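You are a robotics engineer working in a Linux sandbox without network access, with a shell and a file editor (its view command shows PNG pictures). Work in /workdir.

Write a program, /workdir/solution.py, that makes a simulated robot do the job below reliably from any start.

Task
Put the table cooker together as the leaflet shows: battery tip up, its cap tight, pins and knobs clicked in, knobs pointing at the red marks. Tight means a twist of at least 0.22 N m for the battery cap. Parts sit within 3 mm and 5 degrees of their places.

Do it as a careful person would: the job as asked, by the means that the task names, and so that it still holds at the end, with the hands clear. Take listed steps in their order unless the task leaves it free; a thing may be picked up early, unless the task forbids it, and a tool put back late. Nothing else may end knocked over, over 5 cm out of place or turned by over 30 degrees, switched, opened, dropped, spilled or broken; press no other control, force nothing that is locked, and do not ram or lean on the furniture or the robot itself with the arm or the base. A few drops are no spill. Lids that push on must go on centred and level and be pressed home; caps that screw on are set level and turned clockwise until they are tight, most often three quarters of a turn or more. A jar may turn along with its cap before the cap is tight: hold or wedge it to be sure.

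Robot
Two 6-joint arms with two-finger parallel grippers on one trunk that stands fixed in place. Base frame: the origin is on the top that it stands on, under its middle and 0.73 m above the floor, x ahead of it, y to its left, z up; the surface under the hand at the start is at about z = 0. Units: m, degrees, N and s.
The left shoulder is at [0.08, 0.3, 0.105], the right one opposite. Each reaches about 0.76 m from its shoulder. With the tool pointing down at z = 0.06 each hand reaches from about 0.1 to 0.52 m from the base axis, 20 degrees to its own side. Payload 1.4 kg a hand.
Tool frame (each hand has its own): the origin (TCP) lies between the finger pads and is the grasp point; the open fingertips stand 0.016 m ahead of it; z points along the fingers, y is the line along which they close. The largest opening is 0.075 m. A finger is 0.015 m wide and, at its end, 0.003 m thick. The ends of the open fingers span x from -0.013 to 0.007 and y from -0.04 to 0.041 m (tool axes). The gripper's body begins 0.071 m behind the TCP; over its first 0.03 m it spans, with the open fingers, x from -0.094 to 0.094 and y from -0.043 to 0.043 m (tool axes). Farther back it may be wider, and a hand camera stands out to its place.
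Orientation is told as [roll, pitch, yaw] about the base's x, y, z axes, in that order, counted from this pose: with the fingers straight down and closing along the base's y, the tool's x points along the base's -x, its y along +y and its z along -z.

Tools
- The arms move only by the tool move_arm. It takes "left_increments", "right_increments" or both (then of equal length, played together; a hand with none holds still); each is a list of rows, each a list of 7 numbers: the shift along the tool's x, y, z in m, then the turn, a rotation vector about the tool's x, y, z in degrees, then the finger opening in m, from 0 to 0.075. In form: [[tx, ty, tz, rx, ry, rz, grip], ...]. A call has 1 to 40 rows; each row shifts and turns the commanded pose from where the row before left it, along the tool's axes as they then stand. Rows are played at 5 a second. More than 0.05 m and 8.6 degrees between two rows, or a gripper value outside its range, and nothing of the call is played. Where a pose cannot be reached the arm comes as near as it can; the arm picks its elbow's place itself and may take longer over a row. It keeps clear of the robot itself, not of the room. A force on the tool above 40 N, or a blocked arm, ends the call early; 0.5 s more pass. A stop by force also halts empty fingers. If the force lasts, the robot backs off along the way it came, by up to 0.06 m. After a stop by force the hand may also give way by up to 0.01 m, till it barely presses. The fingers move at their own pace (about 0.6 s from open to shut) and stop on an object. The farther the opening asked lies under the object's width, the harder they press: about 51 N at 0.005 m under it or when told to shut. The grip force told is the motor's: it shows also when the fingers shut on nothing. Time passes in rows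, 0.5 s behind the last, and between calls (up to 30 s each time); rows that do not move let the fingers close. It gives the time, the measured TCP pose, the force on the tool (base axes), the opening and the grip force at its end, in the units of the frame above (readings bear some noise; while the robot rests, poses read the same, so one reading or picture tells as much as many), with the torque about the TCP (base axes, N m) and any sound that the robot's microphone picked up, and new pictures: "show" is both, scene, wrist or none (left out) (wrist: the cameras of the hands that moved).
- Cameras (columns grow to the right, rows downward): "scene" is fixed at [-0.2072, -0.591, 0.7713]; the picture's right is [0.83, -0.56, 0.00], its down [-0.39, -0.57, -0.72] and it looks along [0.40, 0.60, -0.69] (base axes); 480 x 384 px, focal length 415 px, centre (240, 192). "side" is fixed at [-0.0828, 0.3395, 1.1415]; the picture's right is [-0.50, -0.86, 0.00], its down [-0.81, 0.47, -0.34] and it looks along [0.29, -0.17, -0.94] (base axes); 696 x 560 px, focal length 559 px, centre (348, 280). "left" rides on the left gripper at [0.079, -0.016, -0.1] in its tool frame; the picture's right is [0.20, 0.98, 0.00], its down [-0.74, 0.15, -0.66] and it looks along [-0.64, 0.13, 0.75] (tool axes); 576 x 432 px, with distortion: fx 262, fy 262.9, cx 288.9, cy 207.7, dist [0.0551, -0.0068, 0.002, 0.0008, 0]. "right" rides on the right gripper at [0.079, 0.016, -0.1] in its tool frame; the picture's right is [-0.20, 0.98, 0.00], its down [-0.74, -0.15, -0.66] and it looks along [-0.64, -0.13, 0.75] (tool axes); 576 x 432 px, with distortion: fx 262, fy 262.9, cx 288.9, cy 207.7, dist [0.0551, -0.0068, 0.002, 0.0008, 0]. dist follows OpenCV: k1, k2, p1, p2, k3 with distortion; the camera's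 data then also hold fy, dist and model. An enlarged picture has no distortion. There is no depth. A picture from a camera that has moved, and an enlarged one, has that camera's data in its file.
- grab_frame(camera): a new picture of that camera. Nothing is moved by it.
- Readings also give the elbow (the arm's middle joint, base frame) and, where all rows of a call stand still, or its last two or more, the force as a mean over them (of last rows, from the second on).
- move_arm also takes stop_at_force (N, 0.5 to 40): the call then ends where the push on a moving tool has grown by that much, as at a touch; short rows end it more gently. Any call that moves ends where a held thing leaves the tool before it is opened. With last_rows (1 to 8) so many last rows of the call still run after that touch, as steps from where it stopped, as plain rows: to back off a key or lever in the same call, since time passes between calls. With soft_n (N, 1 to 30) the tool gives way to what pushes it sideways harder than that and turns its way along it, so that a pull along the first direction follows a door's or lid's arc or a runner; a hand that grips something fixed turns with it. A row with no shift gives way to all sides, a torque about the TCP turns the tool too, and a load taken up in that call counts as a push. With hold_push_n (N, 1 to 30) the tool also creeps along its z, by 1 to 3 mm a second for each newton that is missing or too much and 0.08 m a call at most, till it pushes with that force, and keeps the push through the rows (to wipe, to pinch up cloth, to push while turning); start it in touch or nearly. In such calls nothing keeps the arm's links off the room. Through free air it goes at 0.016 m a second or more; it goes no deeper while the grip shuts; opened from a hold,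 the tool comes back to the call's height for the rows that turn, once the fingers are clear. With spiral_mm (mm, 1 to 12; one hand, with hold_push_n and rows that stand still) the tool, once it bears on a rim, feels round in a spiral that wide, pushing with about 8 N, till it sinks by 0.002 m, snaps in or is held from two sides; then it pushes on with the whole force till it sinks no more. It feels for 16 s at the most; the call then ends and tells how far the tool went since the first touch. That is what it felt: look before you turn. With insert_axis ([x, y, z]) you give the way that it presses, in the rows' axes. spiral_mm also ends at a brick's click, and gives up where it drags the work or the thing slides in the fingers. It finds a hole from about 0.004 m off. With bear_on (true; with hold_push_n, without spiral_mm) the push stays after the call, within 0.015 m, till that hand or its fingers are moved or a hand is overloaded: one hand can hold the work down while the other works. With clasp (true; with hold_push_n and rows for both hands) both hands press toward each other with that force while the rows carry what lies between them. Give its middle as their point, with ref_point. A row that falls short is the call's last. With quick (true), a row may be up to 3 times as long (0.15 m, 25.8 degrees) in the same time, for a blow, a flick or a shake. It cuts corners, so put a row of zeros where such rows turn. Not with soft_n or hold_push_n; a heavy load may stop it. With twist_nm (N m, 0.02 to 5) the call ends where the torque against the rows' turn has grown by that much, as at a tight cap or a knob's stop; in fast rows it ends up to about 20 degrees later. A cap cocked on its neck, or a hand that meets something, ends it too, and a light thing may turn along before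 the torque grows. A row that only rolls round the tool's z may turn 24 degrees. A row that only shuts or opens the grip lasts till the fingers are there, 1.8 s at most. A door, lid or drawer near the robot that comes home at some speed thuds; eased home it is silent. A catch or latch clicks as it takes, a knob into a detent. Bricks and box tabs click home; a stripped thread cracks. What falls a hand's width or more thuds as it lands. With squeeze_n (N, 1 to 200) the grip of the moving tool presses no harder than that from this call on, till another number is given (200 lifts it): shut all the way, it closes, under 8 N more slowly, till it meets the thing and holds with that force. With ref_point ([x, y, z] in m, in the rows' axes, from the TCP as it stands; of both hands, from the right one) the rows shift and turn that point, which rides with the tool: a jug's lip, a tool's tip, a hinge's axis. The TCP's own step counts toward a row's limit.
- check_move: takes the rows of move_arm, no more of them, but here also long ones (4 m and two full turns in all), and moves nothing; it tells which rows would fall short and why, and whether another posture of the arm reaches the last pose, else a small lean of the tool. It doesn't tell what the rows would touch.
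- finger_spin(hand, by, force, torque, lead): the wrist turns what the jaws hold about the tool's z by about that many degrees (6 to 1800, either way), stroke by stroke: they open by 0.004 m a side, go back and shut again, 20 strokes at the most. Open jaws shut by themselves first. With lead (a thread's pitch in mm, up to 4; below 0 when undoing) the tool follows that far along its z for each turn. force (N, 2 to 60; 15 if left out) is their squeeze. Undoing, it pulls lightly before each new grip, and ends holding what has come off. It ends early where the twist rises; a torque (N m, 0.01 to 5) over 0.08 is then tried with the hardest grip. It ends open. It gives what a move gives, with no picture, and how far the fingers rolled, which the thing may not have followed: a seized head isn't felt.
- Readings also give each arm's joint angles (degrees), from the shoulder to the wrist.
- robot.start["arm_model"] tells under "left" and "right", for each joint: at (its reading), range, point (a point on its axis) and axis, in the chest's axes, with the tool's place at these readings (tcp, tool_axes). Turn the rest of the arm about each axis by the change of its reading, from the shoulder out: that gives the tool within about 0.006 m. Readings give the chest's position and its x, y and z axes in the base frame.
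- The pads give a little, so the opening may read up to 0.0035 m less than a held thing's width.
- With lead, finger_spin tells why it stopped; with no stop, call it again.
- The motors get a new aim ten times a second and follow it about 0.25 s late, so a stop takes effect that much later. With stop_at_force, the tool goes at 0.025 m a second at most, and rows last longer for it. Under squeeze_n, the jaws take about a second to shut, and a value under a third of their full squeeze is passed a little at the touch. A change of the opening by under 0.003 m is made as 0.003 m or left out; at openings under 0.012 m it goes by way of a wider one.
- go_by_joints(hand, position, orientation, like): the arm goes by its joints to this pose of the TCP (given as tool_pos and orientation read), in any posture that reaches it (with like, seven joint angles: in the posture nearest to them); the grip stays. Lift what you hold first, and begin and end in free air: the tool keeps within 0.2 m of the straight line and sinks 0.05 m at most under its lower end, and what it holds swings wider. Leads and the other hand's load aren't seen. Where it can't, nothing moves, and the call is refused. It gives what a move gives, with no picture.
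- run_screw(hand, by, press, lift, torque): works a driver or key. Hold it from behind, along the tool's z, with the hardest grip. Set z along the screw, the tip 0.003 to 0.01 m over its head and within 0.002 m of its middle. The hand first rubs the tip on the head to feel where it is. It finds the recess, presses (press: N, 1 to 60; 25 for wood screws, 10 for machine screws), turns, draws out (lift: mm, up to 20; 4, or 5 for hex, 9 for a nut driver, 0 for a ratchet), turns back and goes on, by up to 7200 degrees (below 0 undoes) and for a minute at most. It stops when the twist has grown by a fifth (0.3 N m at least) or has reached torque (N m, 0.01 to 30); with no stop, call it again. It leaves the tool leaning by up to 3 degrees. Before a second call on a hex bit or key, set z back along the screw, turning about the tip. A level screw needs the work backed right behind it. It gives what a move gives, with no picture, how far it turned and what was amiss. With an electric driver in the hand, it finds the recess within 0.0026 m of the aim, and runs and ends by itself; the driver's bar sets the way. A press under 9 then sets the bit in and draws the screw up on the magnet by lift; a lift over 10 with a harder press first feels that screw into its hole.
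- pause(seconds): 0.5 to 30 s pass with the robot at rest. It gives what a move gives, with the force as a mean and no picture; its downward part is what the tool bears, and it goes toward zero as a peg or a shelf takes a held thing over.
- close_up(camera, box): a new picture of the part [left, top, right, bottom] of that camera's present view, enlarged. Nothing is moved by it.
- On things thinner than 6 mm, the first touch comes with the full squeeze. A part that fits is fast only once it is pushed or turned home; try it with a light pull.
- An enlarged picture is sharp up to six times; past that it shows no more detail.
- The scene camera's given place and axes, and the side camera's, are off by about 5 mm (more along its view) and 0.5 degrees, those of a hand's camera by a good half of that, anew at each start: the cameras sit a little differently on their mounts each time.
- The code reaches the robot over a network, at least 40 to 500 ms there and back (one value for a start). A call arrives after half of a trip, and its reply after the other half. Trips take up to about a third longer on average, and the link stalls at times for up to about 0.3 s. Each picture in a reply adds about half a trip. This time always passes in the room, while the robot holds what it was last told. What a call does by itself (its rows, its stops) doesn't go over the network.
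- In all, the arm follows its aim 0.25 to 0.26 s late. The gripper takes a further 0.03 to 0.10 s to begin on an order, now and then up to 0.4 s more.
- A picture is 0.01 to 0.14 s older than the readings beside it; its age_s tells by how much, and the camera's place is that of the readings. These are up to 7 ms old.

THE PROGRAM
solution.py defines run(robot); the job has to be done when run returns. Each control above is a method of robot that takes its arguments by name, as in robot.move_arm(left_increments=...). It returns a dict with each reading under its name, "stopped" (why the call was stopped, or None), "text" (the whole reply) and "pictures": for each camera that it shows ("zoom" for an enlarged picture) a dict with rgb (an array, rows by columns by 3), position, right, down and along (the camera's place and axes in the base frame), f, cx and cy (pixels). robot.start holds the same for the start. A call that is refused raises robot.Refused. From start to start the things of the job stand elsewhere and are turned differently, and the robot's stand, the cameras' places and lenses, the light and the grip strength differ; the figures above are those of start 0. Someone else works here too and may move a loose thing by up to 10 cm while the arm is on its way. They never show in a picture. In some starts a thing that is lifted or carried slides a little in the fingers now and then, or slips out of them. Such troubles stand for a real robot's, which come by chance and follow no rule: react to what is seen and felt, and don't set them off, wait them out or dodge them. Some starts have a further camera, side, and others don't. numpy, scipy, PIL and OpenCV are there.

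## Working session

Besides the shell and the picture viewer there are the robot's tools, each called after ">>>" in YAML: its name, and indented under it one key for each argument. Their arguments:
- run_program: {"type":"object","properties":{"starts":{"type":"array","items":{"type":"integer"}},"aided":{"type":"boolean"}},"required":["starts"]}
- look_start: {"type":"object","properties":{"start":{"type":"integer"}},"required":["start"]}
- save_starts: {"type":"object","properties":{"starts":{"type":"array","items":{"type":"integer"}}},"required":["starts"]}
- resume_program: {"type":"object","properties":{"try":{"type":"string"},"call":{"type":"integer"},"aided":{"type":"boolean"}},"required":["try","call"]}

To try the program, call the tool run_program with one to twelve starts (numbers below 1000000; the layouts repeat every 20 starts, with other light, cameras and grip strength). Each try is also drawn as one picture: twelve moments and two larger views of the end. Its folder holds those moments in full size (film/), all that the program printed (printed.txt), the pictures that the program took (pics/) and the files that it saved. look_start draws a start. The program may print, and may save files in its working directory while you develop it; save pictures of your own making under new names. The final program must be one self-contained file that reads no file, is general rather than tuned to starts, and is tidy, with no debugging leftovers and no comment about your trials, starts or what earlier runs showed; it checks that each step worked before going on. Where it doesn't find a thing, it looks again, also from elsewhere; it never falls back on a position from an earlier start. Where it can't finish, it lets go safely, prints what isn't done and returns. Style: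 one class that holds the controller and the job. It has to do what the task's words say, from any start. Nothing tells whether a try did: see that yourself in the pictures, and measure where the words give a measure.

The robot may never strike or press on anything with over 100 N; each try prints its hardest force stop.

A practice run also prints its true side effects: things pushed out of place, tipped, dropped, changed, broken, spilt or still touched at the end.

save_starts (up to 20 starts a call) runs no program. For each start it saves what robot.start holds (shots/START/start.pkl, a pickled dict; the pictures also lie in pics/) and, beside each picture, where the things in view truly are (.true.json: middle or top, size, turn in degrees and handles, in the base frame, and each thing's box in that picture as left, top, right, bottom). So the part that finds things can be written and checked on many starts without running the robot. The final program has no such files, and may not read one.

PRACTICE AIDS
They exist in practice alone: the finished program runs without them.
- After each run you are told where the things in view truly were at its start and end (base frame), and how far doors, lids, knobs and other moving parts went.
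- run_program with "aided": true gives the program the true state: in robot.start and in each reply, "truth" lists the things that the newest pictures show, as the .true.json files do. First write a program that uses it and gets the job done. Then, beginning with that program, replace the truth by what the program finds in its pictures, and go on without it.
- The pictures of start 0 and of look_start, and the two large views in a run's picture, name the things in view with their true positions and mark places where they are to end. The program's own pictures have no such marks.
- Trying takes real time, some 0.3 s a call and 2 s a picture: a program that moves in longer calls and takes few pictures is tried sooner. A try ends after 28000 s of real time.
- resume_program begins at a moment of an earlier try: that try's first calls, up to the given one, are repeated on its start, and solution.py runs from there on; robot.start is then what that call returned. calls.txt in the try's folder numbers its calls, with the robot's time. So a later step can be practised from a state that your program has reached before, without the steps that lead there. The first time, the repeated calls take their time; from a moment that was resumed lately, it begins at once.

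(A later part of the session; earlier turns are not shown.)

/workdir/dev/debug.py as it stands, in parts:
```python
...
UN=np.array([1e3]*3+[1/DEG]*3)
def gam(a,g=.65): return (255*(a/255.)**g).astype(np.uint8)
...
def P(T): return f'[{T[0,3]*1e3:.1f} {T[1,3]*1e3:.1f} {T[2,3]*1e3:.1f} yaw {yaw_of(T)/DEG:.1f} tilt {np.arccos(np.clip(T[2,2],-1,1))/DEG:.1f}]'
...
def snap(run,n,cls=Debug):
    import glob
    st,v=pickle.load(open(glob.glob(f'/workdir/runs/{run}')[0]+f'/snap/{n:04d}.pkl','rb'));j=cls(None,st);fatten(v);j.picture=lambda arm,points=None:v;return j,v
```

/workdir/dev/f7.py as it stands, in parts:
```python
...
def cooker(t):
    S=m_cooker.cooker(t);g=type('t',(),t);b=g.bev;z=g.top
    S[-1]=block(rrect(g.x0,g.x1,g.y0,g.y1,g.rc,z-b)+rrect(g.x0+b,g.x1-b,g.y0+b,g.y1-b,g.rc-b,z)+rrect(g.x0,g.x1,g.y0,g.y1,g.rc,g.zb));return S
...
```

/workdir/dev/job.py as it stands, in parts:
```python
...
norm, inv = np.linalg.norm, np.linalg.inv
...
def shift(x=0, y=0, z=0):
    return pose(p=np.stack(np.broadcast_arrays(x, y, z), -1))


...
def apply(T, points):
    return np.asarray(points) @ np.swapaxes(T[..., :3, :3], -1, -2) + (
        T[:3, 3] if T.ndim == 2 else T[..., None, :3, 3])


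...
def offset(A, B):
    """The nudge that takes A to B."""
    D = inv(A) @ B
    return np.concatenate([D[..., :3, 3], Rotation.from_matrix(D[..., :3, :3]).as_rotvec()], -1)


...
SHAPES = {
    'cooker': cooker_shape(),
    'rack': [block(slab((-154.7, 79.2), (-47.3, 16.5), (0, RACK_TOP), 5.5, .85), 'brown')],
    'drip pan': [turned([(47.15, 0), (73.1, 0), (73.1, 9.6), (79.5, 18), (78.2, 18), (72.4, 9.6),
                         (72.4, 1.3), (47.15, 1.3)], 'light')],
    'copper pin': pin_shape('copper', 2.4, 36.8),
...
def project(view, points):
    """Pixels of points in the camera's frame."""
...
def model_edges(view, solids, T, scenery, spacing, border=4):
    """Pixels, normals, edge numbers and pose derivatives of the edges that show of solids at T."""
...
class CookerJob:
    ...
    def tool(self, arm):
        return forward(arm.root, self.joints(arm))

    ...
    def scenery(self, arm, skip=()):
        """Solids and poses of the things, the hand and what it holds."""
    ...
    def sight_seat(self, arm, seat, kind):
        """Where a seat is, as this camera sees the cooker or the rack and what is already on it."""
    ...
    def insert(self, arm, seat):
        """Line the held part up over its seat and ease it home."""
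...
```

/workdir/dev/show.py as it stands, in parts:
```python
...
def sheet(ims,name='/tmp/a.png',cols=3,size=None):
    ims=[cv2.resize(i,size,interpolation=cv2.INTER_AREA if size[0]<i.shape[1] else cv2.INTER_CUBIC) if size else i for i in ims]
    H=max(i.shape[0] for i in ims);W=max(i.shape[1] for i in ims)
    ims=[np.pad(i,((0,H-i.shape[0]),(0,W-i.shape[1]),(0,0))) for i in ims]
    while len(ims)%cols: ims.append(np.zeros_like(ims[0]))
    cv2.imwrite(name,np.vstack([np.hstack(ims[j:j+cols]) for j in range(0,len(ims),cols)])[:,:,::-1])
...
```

View /tmp/a.png

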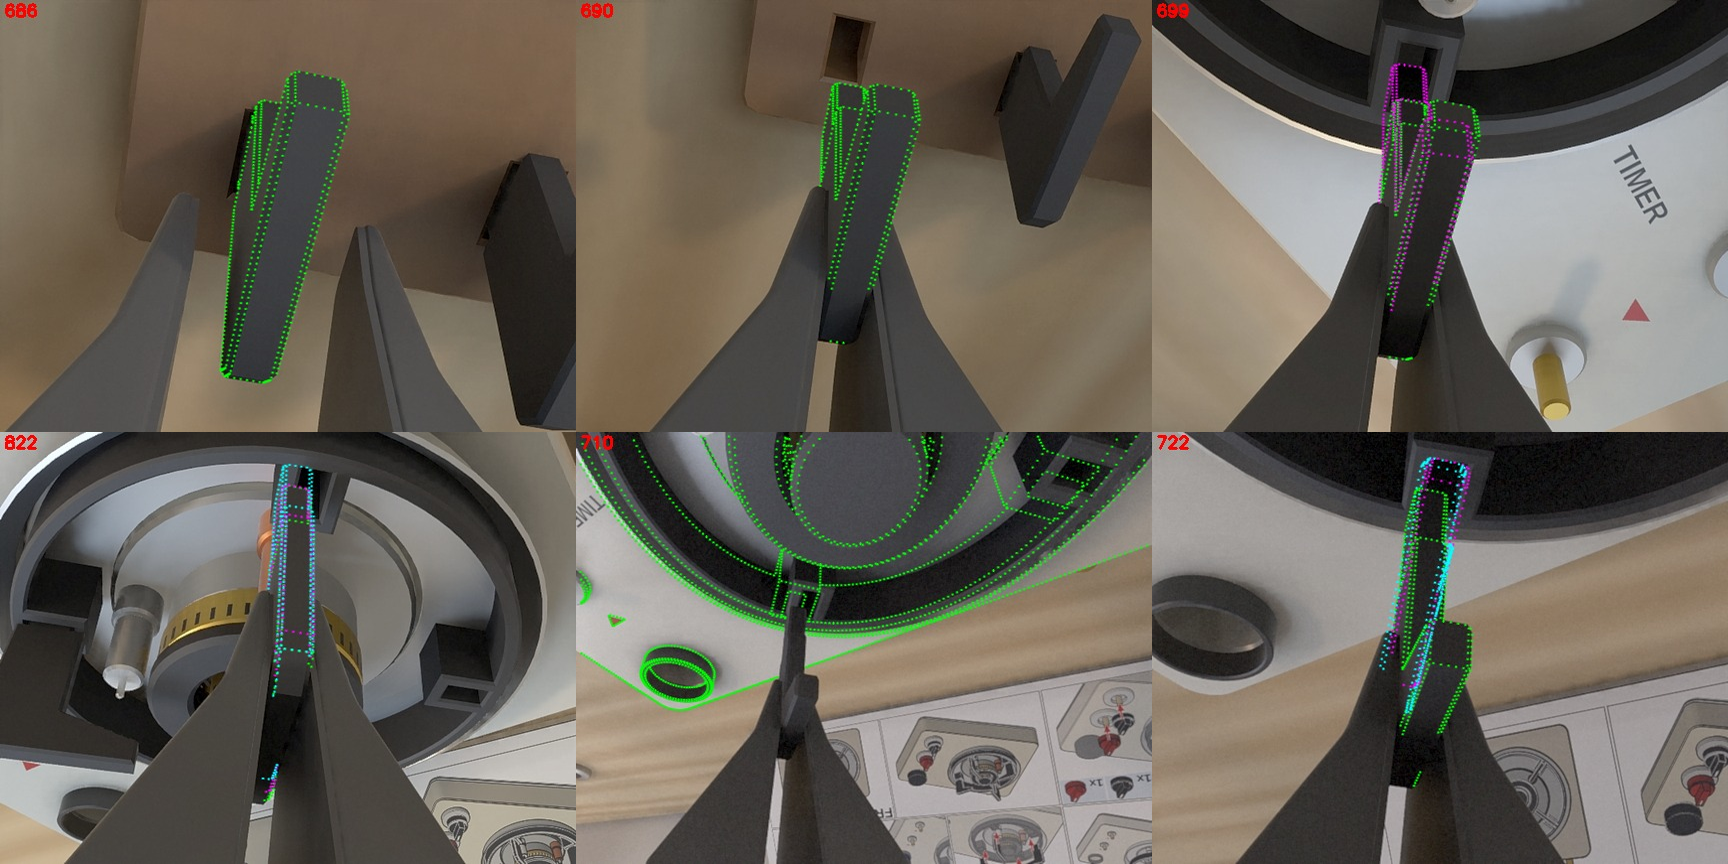

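```bash
cd /workdir/dev; cat > /tmp/z.py <<'EOF'
import sys;sys.path.insert(0,'/workdir/dev')
from debug import *
from show import sheet
import os;os.chdir('/tmp')
ims=[]
for a in sys.argv[2:]:
    s,n=a.split(':');j,v=snap(f'{sys.argv[1]}*start{s}',int(n));arm=j.left if j.left.part else j.right
    T=j.tool(arm)@arm.hold
    c=project(v,apply(inv(v.T),T[:3,3]));d=norm(T[:3,3]-v.T[:3,3]);r=int(.022/d*v.f[0])
    x0,y0=int(c[0]-r),int(c[1]-r);k=560/(2*r)
    M=np.array([[k,0,-k*x0],[0,k,-k*y0]]);im=cv2.warpAffine(gam(v.rgb,.5),M,(560,560),flags=cv2.INTER_CUBIC);ims.append(im.copy())
    def dr(S,T,col):
        for u,w in (model_edges(v,S,T,j.scenery(arm)[-2:] if S is not SHAPES['pot rest'] else j.scenery(arm)[-2:-1],2).pixels-.5-[x0,y0])*k: cv2.circle(im,(int(u*16),int(w*16)),12,col,-1,cv2.LINE_AA,4)
    dr(SHAPES['pot rest'],T,(0,255,0));ims.append(im)
sheet(ims[::2]+ims[1::2],'/tmp/a.png',len(ims)//2,(560,560) if len(ims)<7 else (430,430))
EOF
python /tmp/z.py 023 80:695 80:699 80:711 80:735
```

```text
(no output)
```

View /tmp/a.png

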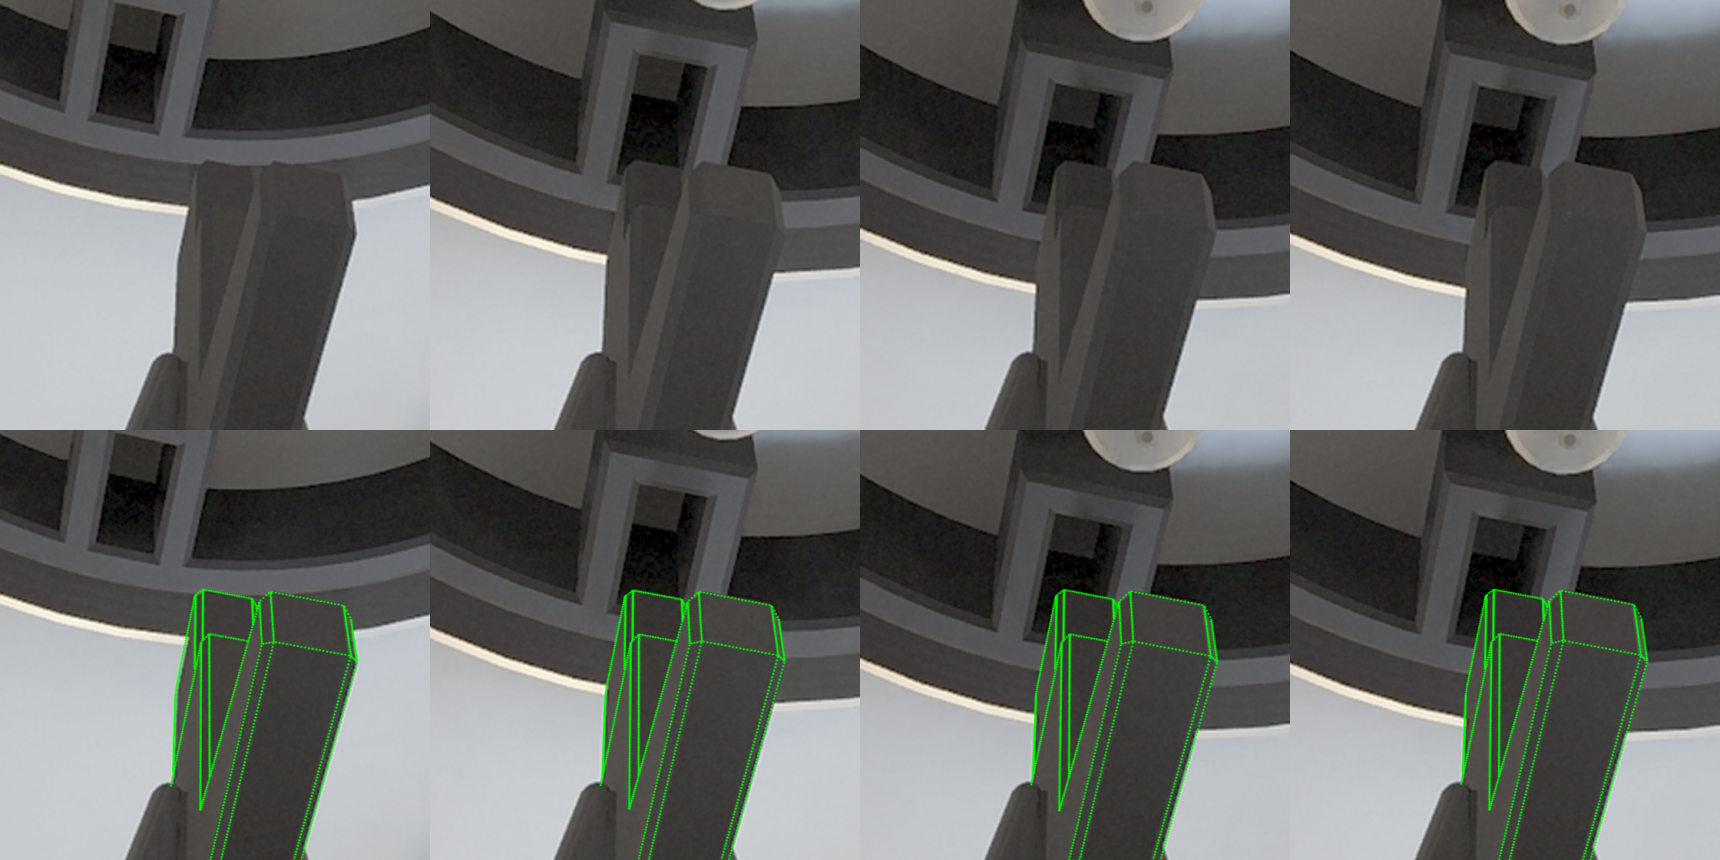

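```bash
cd /workdir/dev; cat > /tmp/z2.py <<'EOF'
import sys;sys.path.insert(0,'/workdir/dev')
from debug import *
from show import sheet
import os;os.chdir('/tmp')
ims=[]
for a in sys.argv[2:]:
    s,n=a.split(':');j,v=snap(f'{sys.argv[1]}*start{s}',int(n));arm=j.left if j.left.part else j.right
    T=j.tool(arm)@arm.hold
    seats=[j.cooker.T@p.seat for p in j.parts if p.kind=='pot rest'];seat=min(seats,key=lambda S:norm((S-T)[:2,3]))
    seen=j.sight_seat(arm,seat,'pot rest');G=seen@inv(seat)@j.parts[8].T
    print(a,'guard vs cooker',P(inv(j.cooker.T)@j.parts[8].T),'seat',P(seen),'part',(offset(seen,T)*UN).round(1))
    c=project(v,apply(inv(v.T),T[:3,3]));d=norm(T[:3,3]-v.T[:3,3]);r=int(.03/d*v.f[0])
    x0,y0=int(c[0]-r),int(c[1]-r);k=560/(2*r)
    M=np.array([[k,0,-k*x0],[0,k,-k*y0]]);im=cv2.warpAffine(gam(v.rgb,.5),M,(560,560),flags=cv2.INTER_CUBIC);ims.append(im.copy())
    def dr(S,T,col,sc):
        for u,w in (model_edges(v,S,T,sc,1).pixels-.5-[x0,y0])*k+k/2-.5: cv2.circle(im,(int(u*16),int(w*16)),10,col,-1,cv2.LINE_AA,4)
    dr(SHAPES['pot rest'],T,(0,255,0),j.scenery(arm)[-2:-1]);dr(SHAPES['wind guard'],G,(255,0,0),j.scenery(arm)[-2:]);dr(SHAPES['pot rest'][2:],seen@shift(z=.016),(0,255,255),[]);ims.append(im)
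sheet(ims[::2]+ims[1::2],'/tmp/a.png',len(ims)//2,(560,560) if len(ims)<7 else (430,430))
EOF
python /tmp/z2.py 023 80:700 80:712 80:823
```

```text
80:700 guard vs cooker [0.7 1.8 57.3 yaw -45.1 tilt 0.0] seat [213.2 166.1 63.2 yaw 49.4 tilt 0.3] part [-4.5  1.4 22.6 -0.   0.5 -0.7]
80:712 guard vs cooker [0.7 1.8 57.3 yaw -45.1 tilt 0.0] seat [213.3 166.0 63.3 yaw 49.5 tilt 0.2] part [-1.8  0.4 21.1  0.   0.2 -0.1]
80:823 guard vs cooker [0.7 1.8 57.3 yaw -45.1 tilt 0.0] seat [210.0 251.0 62.9 yaw -41.1 tilt 0.3] part [-1.  -2.  21.7 -0.2 -0.1 -0. ]
```

View /tmp/a.png

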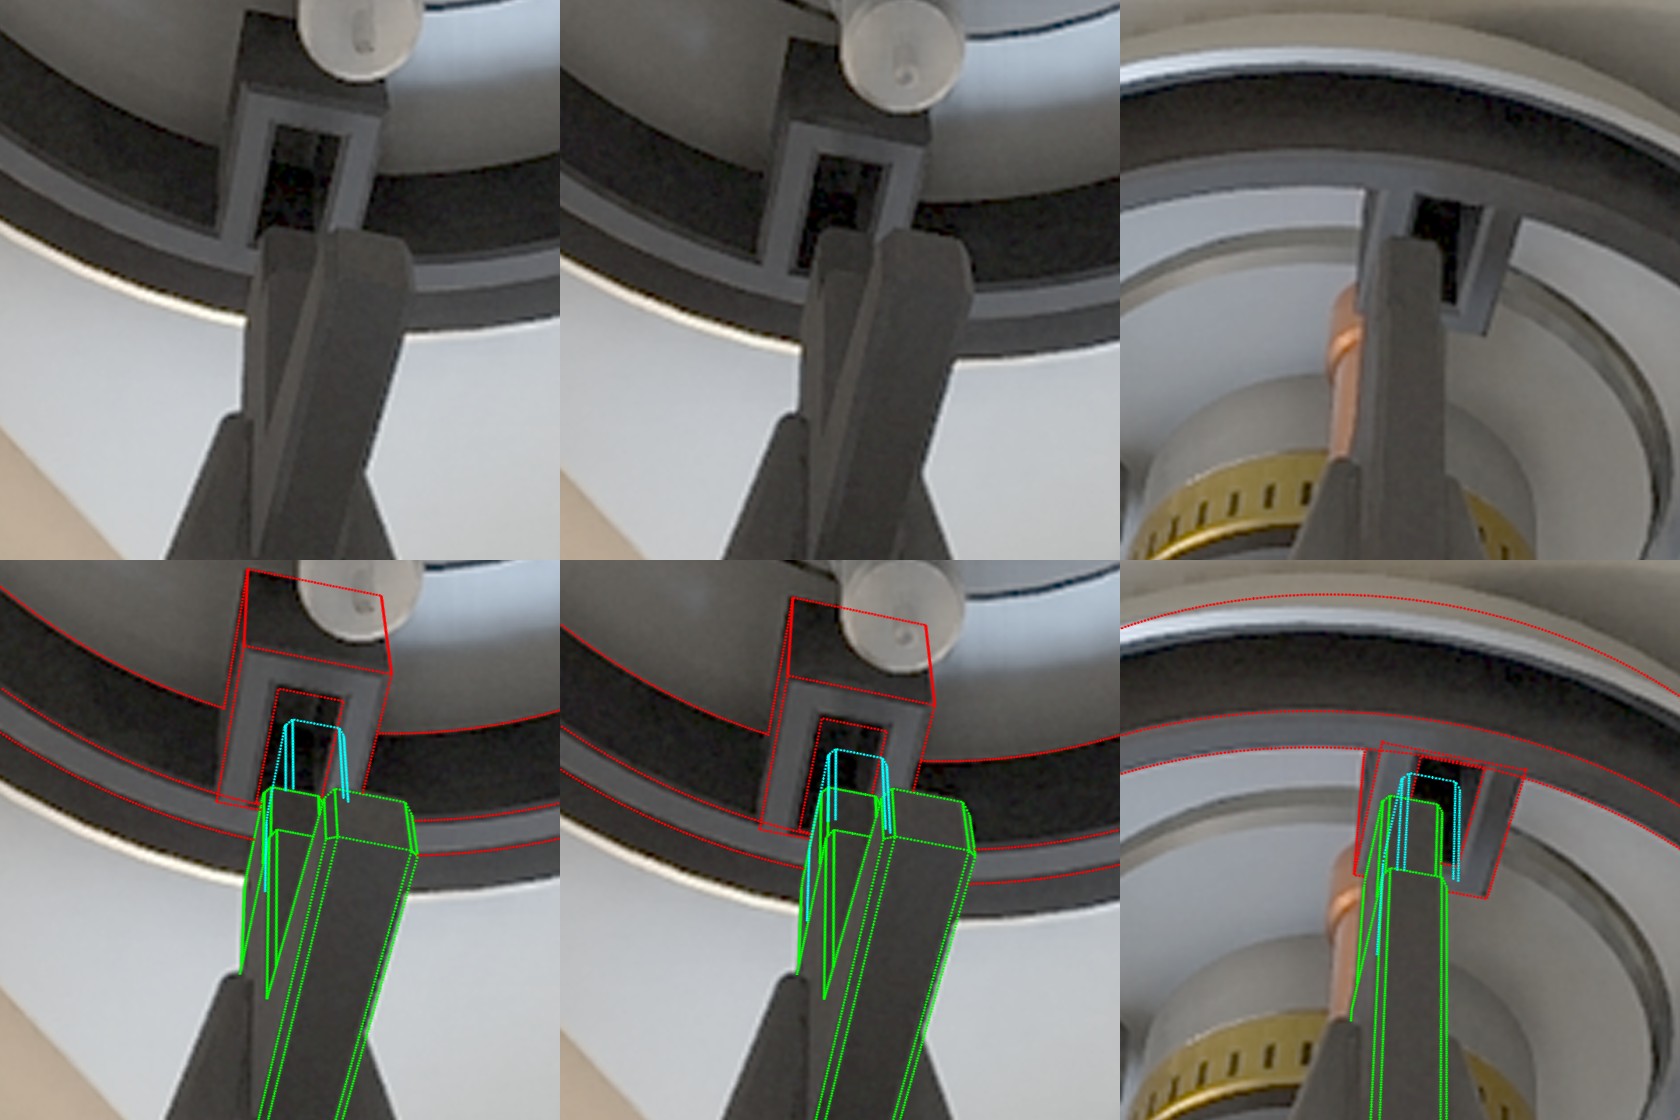

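```bash
cd /workdir/dev; cat slides.py; python slides.py '02[123]' | cut -c1-160 | head -50; grep -h -i "left the tool\|leaves the tool\|slipped\|STOPPED" ../runs/023*/log.txt | sed 's/^ *[0-9]* *//; s/[0-9.-]\+/N/g' | sort | uniq -c | sort -rn | head
```

```text
import sys,glob,re
"""slides.py RUNGLOB: big changes of the hold, and losses"""
for d in sorted(glob.glob(f'/workdir/runs/{sys.argv[1]}*')):
    out=[];picks=0;k=0
    for l in open(d+'/log.txt'):
        m=re.match(r'\s*(\d+) \s*(.*)',l)
        if not m: continue
        t=re.sub(r' +',' ',m[2]).replace('[ ','[')
        if t.startswith('PLAN') and not t.startswith(('PLAN he','PLAN turn')): kind=re.sub(r' (left|right|0\.0).*','',t[5:]).strip();picks+=1;k=0
        if t.startswith('load change'):
            v=[float(x) for x in re.findall(r'-?[\d.]+',t)[:6]];k+=1
            if k<4 and (sum(x*x for x in v[:3])**.5>3.3 or max(map(abs,v[3:]))>5): out.append(f'{m[1]} #{picks}.{k} {kind} {v}')
        if 'STOPPED' in t and 'torque' not in t or 'thud' in t: out.append(f'{m[1]} #{picks}.{k} {kind} {t[:60]}')
    print(d[-12:],picks,'picks;',' | '.join(out[:6]))
/021_start76 24 picks; 
/021_start79 17 picks; 459 #9.0 crown cover STOPPED stopped in row 8 (right hand): the held thing left t | 540 #12.1 wind guard [-1.7, -3.0, 0.1, -0.2, 0.3, -2.
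/021_start80 13 picks; 142 #1.1 drip pan [-4.2, -0.2, -0.1, 0.1, -0.5, -0.0] | 497 #12.1 crown cover [1.8, 0.1, -2.8, 0.3, 4.0, -0.0]
/021_start81 14 picks; 209 #1.1 drip pan [-3.2, -0.4, 0.9, -0.5, -0.8, -0.0] | 583 #12.1 wind guard [0.8, 3.2, -1.5, 0.8, 0.9, 3.0] | 651 #14.1 pot rest [-6.1, 
/021_start85 16 picks; 183 #1.1 drip pan [-3.8, -0.0, -0.2, 0.3, -0.6, 0.0] | 556 #15.1 wind guard [-1.2, -3.2, 0.1, -0.4, -0.7, -3.2]
/021_start88 23 picks; 281 #1.1 drip pan [3.4, -0.5, 3.2, -2.3, -0.4, 0.0] | 318 #2.1 ring cover EXTRA {'heard': 'thud'} | 658 #14.1 wind guard [-2.0, -1.7, -2.
022_start100 1 picks; 
022_start101 1 picks; 152 #1.2 pot rest [-4.7, -0.1, -3.4, -0.1, 3.5, 0.4]
022_start102 1 picks; 
022_start103 1 picks; 181 #1.2 pot rest [-2.8, -0.3, -1.8, -0.9, 2.2, 0.1]
022_start104 0 picks; 
022_start105 1 picks; 
022_start106 0 picks; 
022_start107 1 picks; 
022_start108 1 picks; 
022_start109 1 picks; 
023_start103 16 picks; 152 #1.1 drip pan [-3.3, -0.6, 0.5, -0.6, -0.2, -0.0] | 509 #11.2 pot rest [18.2, 3.6, 5.8, 5.8, -27.9, -2.0] | 513 #11.3 pot rest [-3.3,
023_start104 17 picks; 148 #1.1 drip pan [2.7, -0.7, 3.3, -2.2, 0.5, -0.0]
023_start106 1 picks; 160 #1.1 drip pan STOPPED stopped in row 11 (left hand): the held thing left t
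023_start110 11 picks; 
023_start111 11 picks; 532 #9.0 crown STOPPED stopped in row 5 (right hand): the force on the tool | 575 #11.0 crown STOPPED stopped in row 7 (left hand): the h
023_start112 20 picks; 178 #1.1 drip pan [-3.3, 0.1, 0.2, 0.1, -0.6, 0.0] | 210 #2.1 wind guard [-1.7, -0.6, -3.4, 0.4, 2.6, -1.0]
023_start114 31 picks; 
023_start117 26 picks; 71 #0.0 black knob STOPPED refused go_by_joints was refused: it found no way th | 662 #14.1 pot rest [1.2, 4.5, 0.7, 2.4, -1.2, -0.5] | 7
023_start118 23 picks; 216 #1.1 drip pan [-4.1, -0.2, -0.2, 0.1, -0.4, -0.0] | 634 #23.1 wind guard [-3.1, 0.5, -8.2, 3.0, 6.1, -1.1] | 638 #23.2 wind guard [2.
/023_start79 17 picks; 186 #2.1 copper pin [-4.0, -1.6, 0.6, -5.0, 2.4, 0.1] | 219 #2.4 copper pin STOPPED stopped in row 6 (left hand): the held thing left th 
/023_start80 21 picks; 
/023_start81 28 picks; 442 #12.2 ring cover [-1.9, 0.0, -3.9, -0.1, -0.9, 0.0] | 577 #16.2 pot rest [-0.7, -0.3, -6.3, -0.5, 1.2, 0.1]
      6 STOPPED stopped in row N (left hand): the torque grew by the amount asked; the commanded pose is now the measured one
      3 STOPPED stopped in row N (left hand): the held thing left the tool; the commanded pose is now the measured one
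      3 ! advance: RuntimeError('the left arm was held up: stopped in row N (left hand): the held thing left the tool; the commanded pose is now the measured one')
      2 ! put: RuntimeError('the left arm was held up: stopped in row N (left hand): the held thing left the tool; the commanded pose is now the measured one')
      1 STOPPED stopped in row N (right hand): the held thing left the tool; the commanded pose is now the measured one
      1 STOPPED stopped in row N (right hand): the force on the tool passed its limit at N N (the readings are from after the stop); the commanded pose is now the measured one
      1 STOPPED refused go_by_joints was refused: it found no way there; nothing moved
      1 ! put: RuntimeError('the right arm was held up: stopped in row N (right hand): the held thing left the tool; the commanded pose is now the measured one')
      1 ! pick: RuntimeError('the right arm was held up: stopped in row N (right hand): the force on the tool passed its limit at N N (the readings are from after the stop); the commanded pose is now the measured one')
      1 ! pick: RuntimeError('the left arm was held up: stopped in row N (left hand): the held thing left the tool; the commanded pose is now the measured one')
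```

```bash
cd /workdir/dev; for s in 103 118; do echo "== $s"; python lg.py 023_start$s | cut -c1-4500; done
```

```text
== 103
69 > search arr(200, 304) list19  | 140 *drip pan right F c0.2 t27 | 173 ok | 173 *copper pin left F c3.9 t-45 | 206 < feel_round 0.007146 | 212 {'snap'} | 218 ok | 218 *white pin left f c3.1 t120 | 242 *white pin right F c4.5 t-45 | 274 < feel_round 0.006314 | 279 {'snap'} | 285 ok | 285 *burner head left F c2.7 t-30 | 320 ok | 320 *flame ring left F c0.2 t0 | 353 ok | 353 *crown right F c3.3 t-30 | 360 *hemmed 1 False | 390 ok | 390 *ring cover left F c0.7 t0 | 423 ok | 423 *crown cover right F c3.9 t-30 | 457 ok | 457 *wind guard right F c3.4 t20 | 490 ok | 490 *pot rest left F c0.9 t-5 | 509 *held F c1.3 [245.7 124.1 64.0 yaw 48.8 tilt 0.0] | 530 chk v530 0.35 [0.1 -0.6 0.6 5.2 10. -3. ] | 535 chk v535 0.40 [0. -0. -3.5 -0.8 7.1 2.2] | 535 > search_rest pot rest [0.25 0.12 0.06]  | 539 *pot rest left F c1.1 t10 | 543 < pick False | 543 > search_rest pot rest [0.25 0.1 0.09]  | 547 *pot rest left F c0.8 t0 | 582 ok | 582 *pot rest left F c0.4 t-10 | 614 ok | 614 *pot rest left F c0.2 t10 | 647 ok | 647 *pot rest 0.005 left F c6.5 t10 | 651 < pick False | 651 ! advance: ('the hands cannot get at the pot rest') | 668 ! fit_part: ('the pot rest could not be fitted: the hands cannot get at the pot rest') | 
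== 118
70 > search arr(200, 304) list19  | 204 *drip pan right F c0.2 t27 | 236 ok | 236 *copper pin left f c2.4 t-100 | 243 *hemmed 1 True | 243 < pick False | 243 *flame ring left f c0.2 t-10 | 248 *hemmed 1 False | 267 *copper pin left f c0.0 t-110 | 271 < pick False | 271 > search_cooker copper pin  | 271 > search arr(200, 304) (copper pin)  | 277 *copper pin left f c0.0 t-90 | 301 *copper pin left F c4.3 t-45 | 332 < feel_round 0.006125 | 337 {'snap'} | 343 ok | 343 *white pin left f c1.8 t110 | 367 *white pin right F c3.8 t-45 | 399 < feel_round 0.006679 | 404 {'snap'} | 410 ok | 410 *burner head left F c1.2 t-20 | 446 ok | 446 *flame ring left F c0.4 t-10 | 448 ! approach: ('the left arm cannot get to the flame ring') | 450 *flame ring left F c0.8 t-20 | 452 ! approach: ('the left arm cannot get to the flame ring') | 454 *flame ring left F c1.0 t0 | 456 ! approach: ('the left arm cannot get to the flame ring') | 458 *flame ring left F c1.7 t-30 | 460 ! approach: ('the left arm cannot get to the flame ring') | 461 *flame ring left F c1.7 t20 | 463 ! approach: ('the left arm cannot get to the flame ring') | 464 *flame ring left F c2.8 t10 | 466 ! approach: ('the left arm cannot get to the flame ring') | 467 *flame ring left F c3.6 t30 | 469 ! approach: ('the left arm cannot get to the flame ring') | 470 *flame ring left F c3.7 t-38 | 472 ! approach: ('the left arm cannot get to the flame ring') | 473 *flame ring left F c4.0 t-10 | 475 ! approach: ('the left arm cannot get to the flame ring') | 476 *flame ring left F c4.1 t20 | 482 EXTRA {'left OOR': "row 5 (row 5: the arm would meet the robot's body; short by 0.003 m and 1.0 degrees)"} | 487 EXTRA {'left OOR': "row 2 (row 2: the arm would meet the robot's body; short by 0.003 m and 1.0 degrees)"} | 510 ok | 510 *crown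 right F c4.9 t-30 | 547 ok | 547 *ring cover left F c1.1 t10 | 579 ok | 579 *crown cover right F c4.1 t-30 | 586 *hemmed 1 False | 615 chk v615 0.64 [-2.5 3. 14.8 7.8 2.7 0. ] | 620 ok | 620 *wind guard right F c4.8 t30 | 634 *held F c3.6 [340.4 168.8 57.3 yaw 128.3 tilt 0.0] | 638 *held F c3.7 [340.4 168.8 57.3 yaw 128.3 tilt 0.0] | 651 STOPPED stopped in row 6 (right hand): the held thing left the tool | 651 ! insert: ('the right arm was held up: stopped in row 6 (right hand): the held thing left the tool') | 654 > search_cooker wind guard  | 658 > search arr(200, 304) (wind guard)  | 816 > search_cooker wind guard  | 822 > search arr(200, 304) (wind guard)  | 980 > search_cooker wind guard  | 986 > search arr(200, 304) (wind guard)  | 1147 ! advance: LookupError('the wind guard is nowhere to be seen') | 
```

```bash
cd /workdir/dev; cat src/8_search.py; sed -n 1,75p src/7_survey.py
```

```text
    # ------------------------------------------------------------ finding the things

    def open_table(self, view, screened=True):
        """Mask of the pixels in which nothing that is known hides the table."""
        pixels = grid((1.5, view.size[0]), (1.5, view.size[1]), 3)[..., :2]
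        points = on_level(view, pixels, 3 * MM).reshape(-1, 3)
        free = apply(inv(self.room.T), points)[:, 0] > (-TABLE_DEPTH if self.room.screens else -.74)
        free[free] = self.visible(view.arm, view.reading + view.arm.zero, points[free], screened=screened)
        free = cv2.erode(free.reshape(pixels.shape[:2]).T.astype(np.uint8), np.ones((3, 3)))
        return cv2.resize(free, view.size, interpolation=cv2.INTER_NEAREST)

    def add_to_chart(self, view):
        """Enter a wide view in the chart of the table; tells how sharply it shows each cell, and which are wood."""
        rays = CELLS - view.T[:3, 3]
        pixels = project(view, rays @ view.T[:3, :3])
        shown = inside(view, pixels, 4) & (sample(self.open_table(view, False), pixels) > 0)
        sharpness = shown * -rays[..., 2] / norm(rays, axis=2) ** 3 * .3 ** 2
        wood, blue = colour_at(view, pixels) == 0, sample(shades(view)[..., 2], pixels) - view.wood[2]
        self.chart += sharpness[..., None] ** 2 * np.stack([np.ones_like(blue), wood, blue], -1)
        return sharpness, wood

    def redraw_chart(self):
        """Chart all wide views anew; tells which cells are still worth a look."""
        self.chart[:], interest = 0, 1
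        for view in self.wide_views:
            view.T = forward(view.arm.root, view.reading + view.arm.zero) @ view.arm.mount
            sharpness, wood = self.add_to_chart(view)
            interest = interest * np.exp(-3 * sharpness * cv2.erode(wood.astype(np.uint8), np.ones((3, 3))))
        return interest

    def measure_room(self):
        """Find the walls and the leaflets in the chart."""
        weight = self.chart[..., 0] + 1e-9
        corner = find_corner(self.chart[..., 2] / weight, weight > 1e-4)
        if corner is not None:
            paper = np.where(weight > 1e-4, 1 - self.chart[..., 1] / weight, .8)
            self.room.T, self.room.screens = corner, WALLS + find_leaflets(paper, corner, self.cooker.T)

    def measure_clutter(self):
        """For each cell, the distance to what stands on the table and is no part of the job."""
        self.redraw_chart()
        self.measure_room()
        self.room.solids = self.room.screens or self.room.solids
        weight, wood, _ = np.moveaxis(self.chart, -1, 0)
        strange, cells = (weight > .01) & (wood < .15 * weight), CELLS.reshape(-1, 3)
        for solids, T in [(self.room.solids, self.room.T)] + [(SHAPES[t.kind], t.T) for t in self.things()]:
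            strange &= (distance(solids, apply(inv(T), cells)) > .022).reshape(strange.shape)
        strange &= CELLS[..., 0] > self.room.T[0, 3] - TABLE_DEPTH
        strange = cv2.morphologyEx(strange.astype(np.uint8), cv2.MORPH_OPEN, np.ones((4, 4)))
        self.clutter = (np.minimum(cv2.distanceTransform(1 - strange, cv2.DIST_L2, 5), 99) - 1) * 5 * MM

    def missing(self):
        return [part for part in self.parts if part.T is None]

    def survey(self):
        """Find the walls, the rack, all parts and what else stands about."""
        interest = self.redraw_chart()
        self.measure_room()
        self.search(interest + .02, self.parts)
        self.measure_clutter()
        self.wide_views, self.headroom = [], .075

    def search(self, interest, wanted):
        """Go from view to view, the most promising first, until the wanted parts are found."""
        arm, self.examined = self.left if self.parked(self.right) else self.right, []
        for _ in range(36):
            if self.room.screens and all(part.T is not None for part in wanted):
                return
            x, y, _ = np.moveaxis(CELLS @ self.room.T[:3, :3] - self.room.T[:3, 3] @ self.room.T[:3, :3], -1, 0)
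            worth = interest / (1 + (norm(CELLS - self.cooker.T[:3, 3], axis=2) / .6) ** 8)
            worth *= (x < 0) & (y < 0) & (x > -TABLE_DEPTH) if self.room.screens else 1
            arm, q = self.best_view(worth, arm)
            if not self.visit(arm, q):
                continue
            view = self.wide_view(arm)
            sharpness, wood = self.add_to_chart(view)
            if self.clutter is None:
                self.measure_room()
            self.name_blobs(view)
            interest = interest * np.exp(-np.where(wood, 3, .8) * np.minimum(sharpness, 1))

    def best_view(self, worth, busy):
        """The arm and posture that show the most of the cells that are worth a look."""
        cells = CELLS.reshape(-1, 3)
        cells = cells[self.random.choice(len(cells), 1500, p=worth.ravel() / worth.sum())] + 2 * MM * Z
        cells = cells[in_sight([(SHAPES[t.kind], t.T) for t in self.things()] + [(BASE_PLATES, np.eye(4))]
                               + [(self.room.screens, self.room.T)], cells, 9 * Z)][:250]
        options = []
        for arm in self.arms:
            for q, eye in zip(*self.viewpoints(arm, cells, .2, .45, 45, 25)):
                rays = cells - eye[:3, 3]
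                gain = self.visible(arm, q, cells) @ np.minimum(-rays[:, 2] ** 3 / norm(rays, axis=1) ** 5 * .1, 1)
                options.append((gain * (1 if arm is busy else .6), arm, q))
        return max(options, key=lambda option: option[0])[1:]

    def name_blobs(self, view):
        """Take a closer look at the unknown patches of colour that may be missing parts."""
        labels, found = np.where(self.open_table(view), colours(view), 0), []
        if self.rack.T is None and (labels == COLOURS.index('brown')).sum() > 300:
            self.find_rack(view)
        for group in (['brass', 'blue'], ['copper', 'red'], ['dark'], ['light'], ['light', 'dark']):
            for blob in blobs(view, np.isin(labels, [COLOURS.index(c) for c in group])):
                blob.kinds = {kind for kind, (colour, width) in LOOKS.items() if colour in group
                              and .7 * width < blob.width < 1.3 * width + 7 * MM and blob.length < 1.5 * width + .06}
                found.append(blob)
        for blob in sorted(found, key=lambda blob: -blob.bare):
            wanted = blob.kinds & {part.kind for part in self.missing()}
            earlier = [seen_in is view for place, kinds, seen_in in self.examined
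                       if wanted <= kinds and norm(place - blob.centre) < .3 * blob.width + 8 * MM]
            if wanted and not any(earlier) and len(earlier) < 3:
                box = blob.centre + (.6 * blob.length + .015) * np.vstack([np.eye(3), -np.eye(3)])
                found = self.identify(self.picture(view.arm, box), blob.centre, blob.kinds)
                self.examined.append((blob.centre, set(LOOKS) if found else blob.kinds, view))
                if found:
                    self.note(found.kind, laid_down(found.kind, found.T), found.merit)

    def note(self, kind, T, merit):
        """Enter a find; of two finds in one place the better one stands."""
        for thing in self.things():
            if overlap(thing, Record(kind=kind, T=T)):
                if thing.done or thing.merit > merit:
                    return
                thing.T = None
        for part in [part for part in self.missing() if part.kind == kind][:1]:
            part.T, part.merit = T, merit

    def find_rack(self, view):
        """Enter the rack if the picture shows it with a rest in each of its slots."""
        rough = self.find_large(view, FULL_RACK, .5)
        if rough.score < .3:
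            return
        starts, hand = rough.T @ shift(np.arange(-1, 2) * RACK_PITCH), self.scenery(view.arm)[-1:]
        close = self.picture(view.arm, np.vstack([corners(FULL_RACK, T) for T in starts]))
        finds = [fit(close, FULL_RACK, T, upright(T), spread((9, 9, 2), (.7, .7, 4)), hand, (7, 5, 3, 2, 1.3, 1))
                 for T in starts]
        for found in finds:
            scenery = hand + [(SHAPES['rack'], found.T)]
            found.filled = min(likeness(close, SHAPES['pot rest'], T, scenery) for T in found.T @ RACK_SLOTS)
        found = max(finds, key=lambda f: f.score + f.filled)
        if found.score > .5 and found.filled > .38:
            self.rack.T = upright(found.T)
            for part in self.things([self.cooker, self.rack]):
                part.T = None if overlap(part, self.rack) else part.T
            for T in self.rack.T @ RACK_SLOTS:
                self.note('pot rest', T, 1)

    def identify(self, view, centre, kinds):
        """Which of the kinds of part lies at the centre, and how."""
        pixel, finds = project(view, apply(inv(view.T), centre)), []
        scenery = self.scenery(view.arm, [part for part in self.parts if part.kind in LOOKS and not part.done])
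        for kind in sorted(kinds):
            middles = apply(poses := lying_poses(kind), middle_of(kind)[None])[:, 0]
            guesses = [pose(p=on_level(view, pixel, middle[2]) - middle) @ T for T, middle in zip(poses, middles)]
            reach = .1 * LOOKS[kind][1] + .012
            finds.append(self.match(view, kind, guesses, reach, scenery, first_sight=True))
        best = max(finds, key=lambda found: found.merit)
        whole = inside(view, project(view, apply(inv(view.T) @ best.T, SKINS[best.kind][:, :3]))).mean()
        return best if best.merit > (.6 if best.kind in PINS else .52) and whole > .75 else None

    def match(self, view, kind, guesses, reach, scenery, doubt=None, first_sight=False):
        """The best fit of a part within reach of the guessed poses; by default it rests at their height."""
        solids, middle, eye = SHAPES[kind], middle_of(kind), view.T[:3, 3]
        scale = view.f[0] / norm(apply(guesses[0], middle) - eye)
        widths = np.maximum((7, 5, 3, 2, 1.5, 1.3), scale * (.35 if kind == 'cap' else .15) * MM)
        starts = [(score, T, guess) for guess in guesses
                  for score, T in slide(view, solids, guess, reach * scale, scenery, count=1 + (len(guesses) < 3))]
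        best = Record(kind=kind, T=guesses[0], score=0, merit=0)
        for _, T, guess in sorted(starts, key=lambda start: -start[0])[:4 + len(guesses) // 16]:
            old, ray = apply(guess, middle), apply(T, middle) - eye
            if doubt is None:
                T = pose(p=eye + ray * (old - eye)[2] / ray[2] - old) @ guess
                slack = spread((10, 10, 8 if first_sight and kind in PINS else 2.5), (.7, .7, 15),
                               inv(T) @ pose(p=apply(T, middle)))
                slack += spread(0, (3, 3, 0), pose(p=middle)) * (kind in PINS)
                found = fit(view, solids, T, T, slack, scenery, widths)
            else:
                found = fit(view, solids, pose(p=eye + ray - old) @ guess, guess, doubt, scenery, widths)
            found.kind, found.T = kind, unturned(kind, found.T, guess)
            found.merit = found.score * np.sqrt(max(likeness(view, solids, found.T, scenery), 0 if first_sight else .6))
            if all(apart(kind, twin, found.T, .018, 15 * DEG) for shape, twin in scenery if shape is solids):
                best = max(best, found, key=lambda f: f.merit)
        return best

    # ------------------------------------------------------------ viewpoints

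    def viewpoints(self, arm, targets, near, far, steep=40, count=60):
        """Free postures from which the camera sees one of the targets clear of the hand."""
        uniform, tries = self.random.uniform, 6000
        target = targets[self.random.integers(len(targets), size=tries)]
        rise = np.arcsin(uniform(np.sin(steep * DEG), 1, tries))
        eye = (pose(p=target) @ turn(2, uniform(-np.pi, np.pi, tries)) @ turn(1, np.pi / 2 + rise)
               @ shift(z=-uniform(near, far, tries)) @ turn(2, uniform(-np.pi, np.pi, tries))
               @ turn(0, uniform(-24, -8, tries) * DEG) @ turn(1, uniform(-15, 15, tries) * DEG))
        q, room = self.postures(arm, eye @ inv(arm.mount))
        good = np.flatnonzero(room > 4 * DEG)[:3 * count]
        if len(good):
            gap, height = self.clearance(arm, q[good], arm.grip, self.load(arm))
            good = good[(gap > .02) & (height > self.headroom)][:count]
        return q[good], eye[good]

    def visit(self, arm, q):
        """Go to a viewpoint; tells whether the arm got there."""
        with suppress(RuntimeError):
            return self.travel(arm, q, 5)
        return False

    def look_at(self, point):
        """Bring a camera to a new place from where it shows a point at a slant; gives its arm, or None."""
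        for arm in sorted(self.arms, key=self.parked):
            q, eyes = self.viewpoints(arm, point[None], .17, .27, 38, 40)
            steepness = (eyes[:, 2, 3] - point[2]) / norm(eyes[:, :3, 3] - point, axis=1)
            for k in np.argsort(abs(norm((q - self.joints(arm)) * JOINT_WEIGHT, axis=1) - .8) + 3 * steepness)[:5]:
                if self.visible(arm, q[k], point[None] + .03 * Z)[0] and self.visit(arm, q[k]):
                    return arm
        return None

    def visible(self, arm, q, points, skip=(), screened=True):
        """Which points the hand's camera shows in a posture."""
        tool = forward(arm.root, q)
        eye = tool @ arm.mount
        shown = inside(arm.lens, project(arm.lens, apply(inv(eye), points)), 4)
        scenery = [(SHAPES[thing.kind], thing.T) for thing in self.things(skip)]
        scenery += [(finger_shapes(arm.grip) + [PALM], tool), (BASE_PLATES, np.eye(4))]
        if screened:
            scenery.append((self.room.screens, self.room.T @ shift(y=.008)))
        shown[shown] = in_sight(scenery, points[shown], eye[:3, 3])
        balls = np.vstack([self.robot_balls(arm), self.arm_balls(arm, q)[:-len(LINK_BALLS[-1])]])
        shown[shown] = clear_of_balls(balls, points[shown], eye[:3, 3])
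        return shown

    # ------------------------------------------------------------ calibration

    def find_large(self, view, solids, slack):
        """Search a whole picture for the cooker or the rack; slack is the camera's doubt in degrees."""
        best = Record(score=0)
        for T in spot_large(view, solids):
            doubt = spread(8, (slack, slack, 5)) + spread(2, slack, inv(T) @ view.T)
            found = fit(view, solids, T, T, doubt, widths=(7, 5, 3, 2, 1.2), spacing=4)
            found.score *= np.sqrt(likeness(view, solids, found.T))
            best = max(best, found, key=lambda f: f.score)
        return best

    def glimpse_cooker(self):
        """A first idea of the cooker's place, from the fixed cameras."""
        found = []
        for camera in ('scene', 'side'):
            if camera in self.robot.start['pictures']:
                picture = self.call('grab_frame', camera=camera)['pictures'][camera]
                view = make_view(picture, told_pose(picture))
                view.wood = wood_shade([view])
                found.append(self.find_large(view, SHAPES['cooker'], .6))
        best = max(found, key=lambda f: f.score)
        self.cooker.T = upright(best.T) if best.score > .3 else None

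    def calibrate(self, arm):
        """Look at the cooker and the fingers from varied postures, to learn the arm's true geometry."""
        solids, visited = SHAPES['cooker'], [self.joints(arm)]
        marks = grid((-.08, .09), (-.16, .08), .04, TOP * MM + MM).reshape(-1, 3)
```

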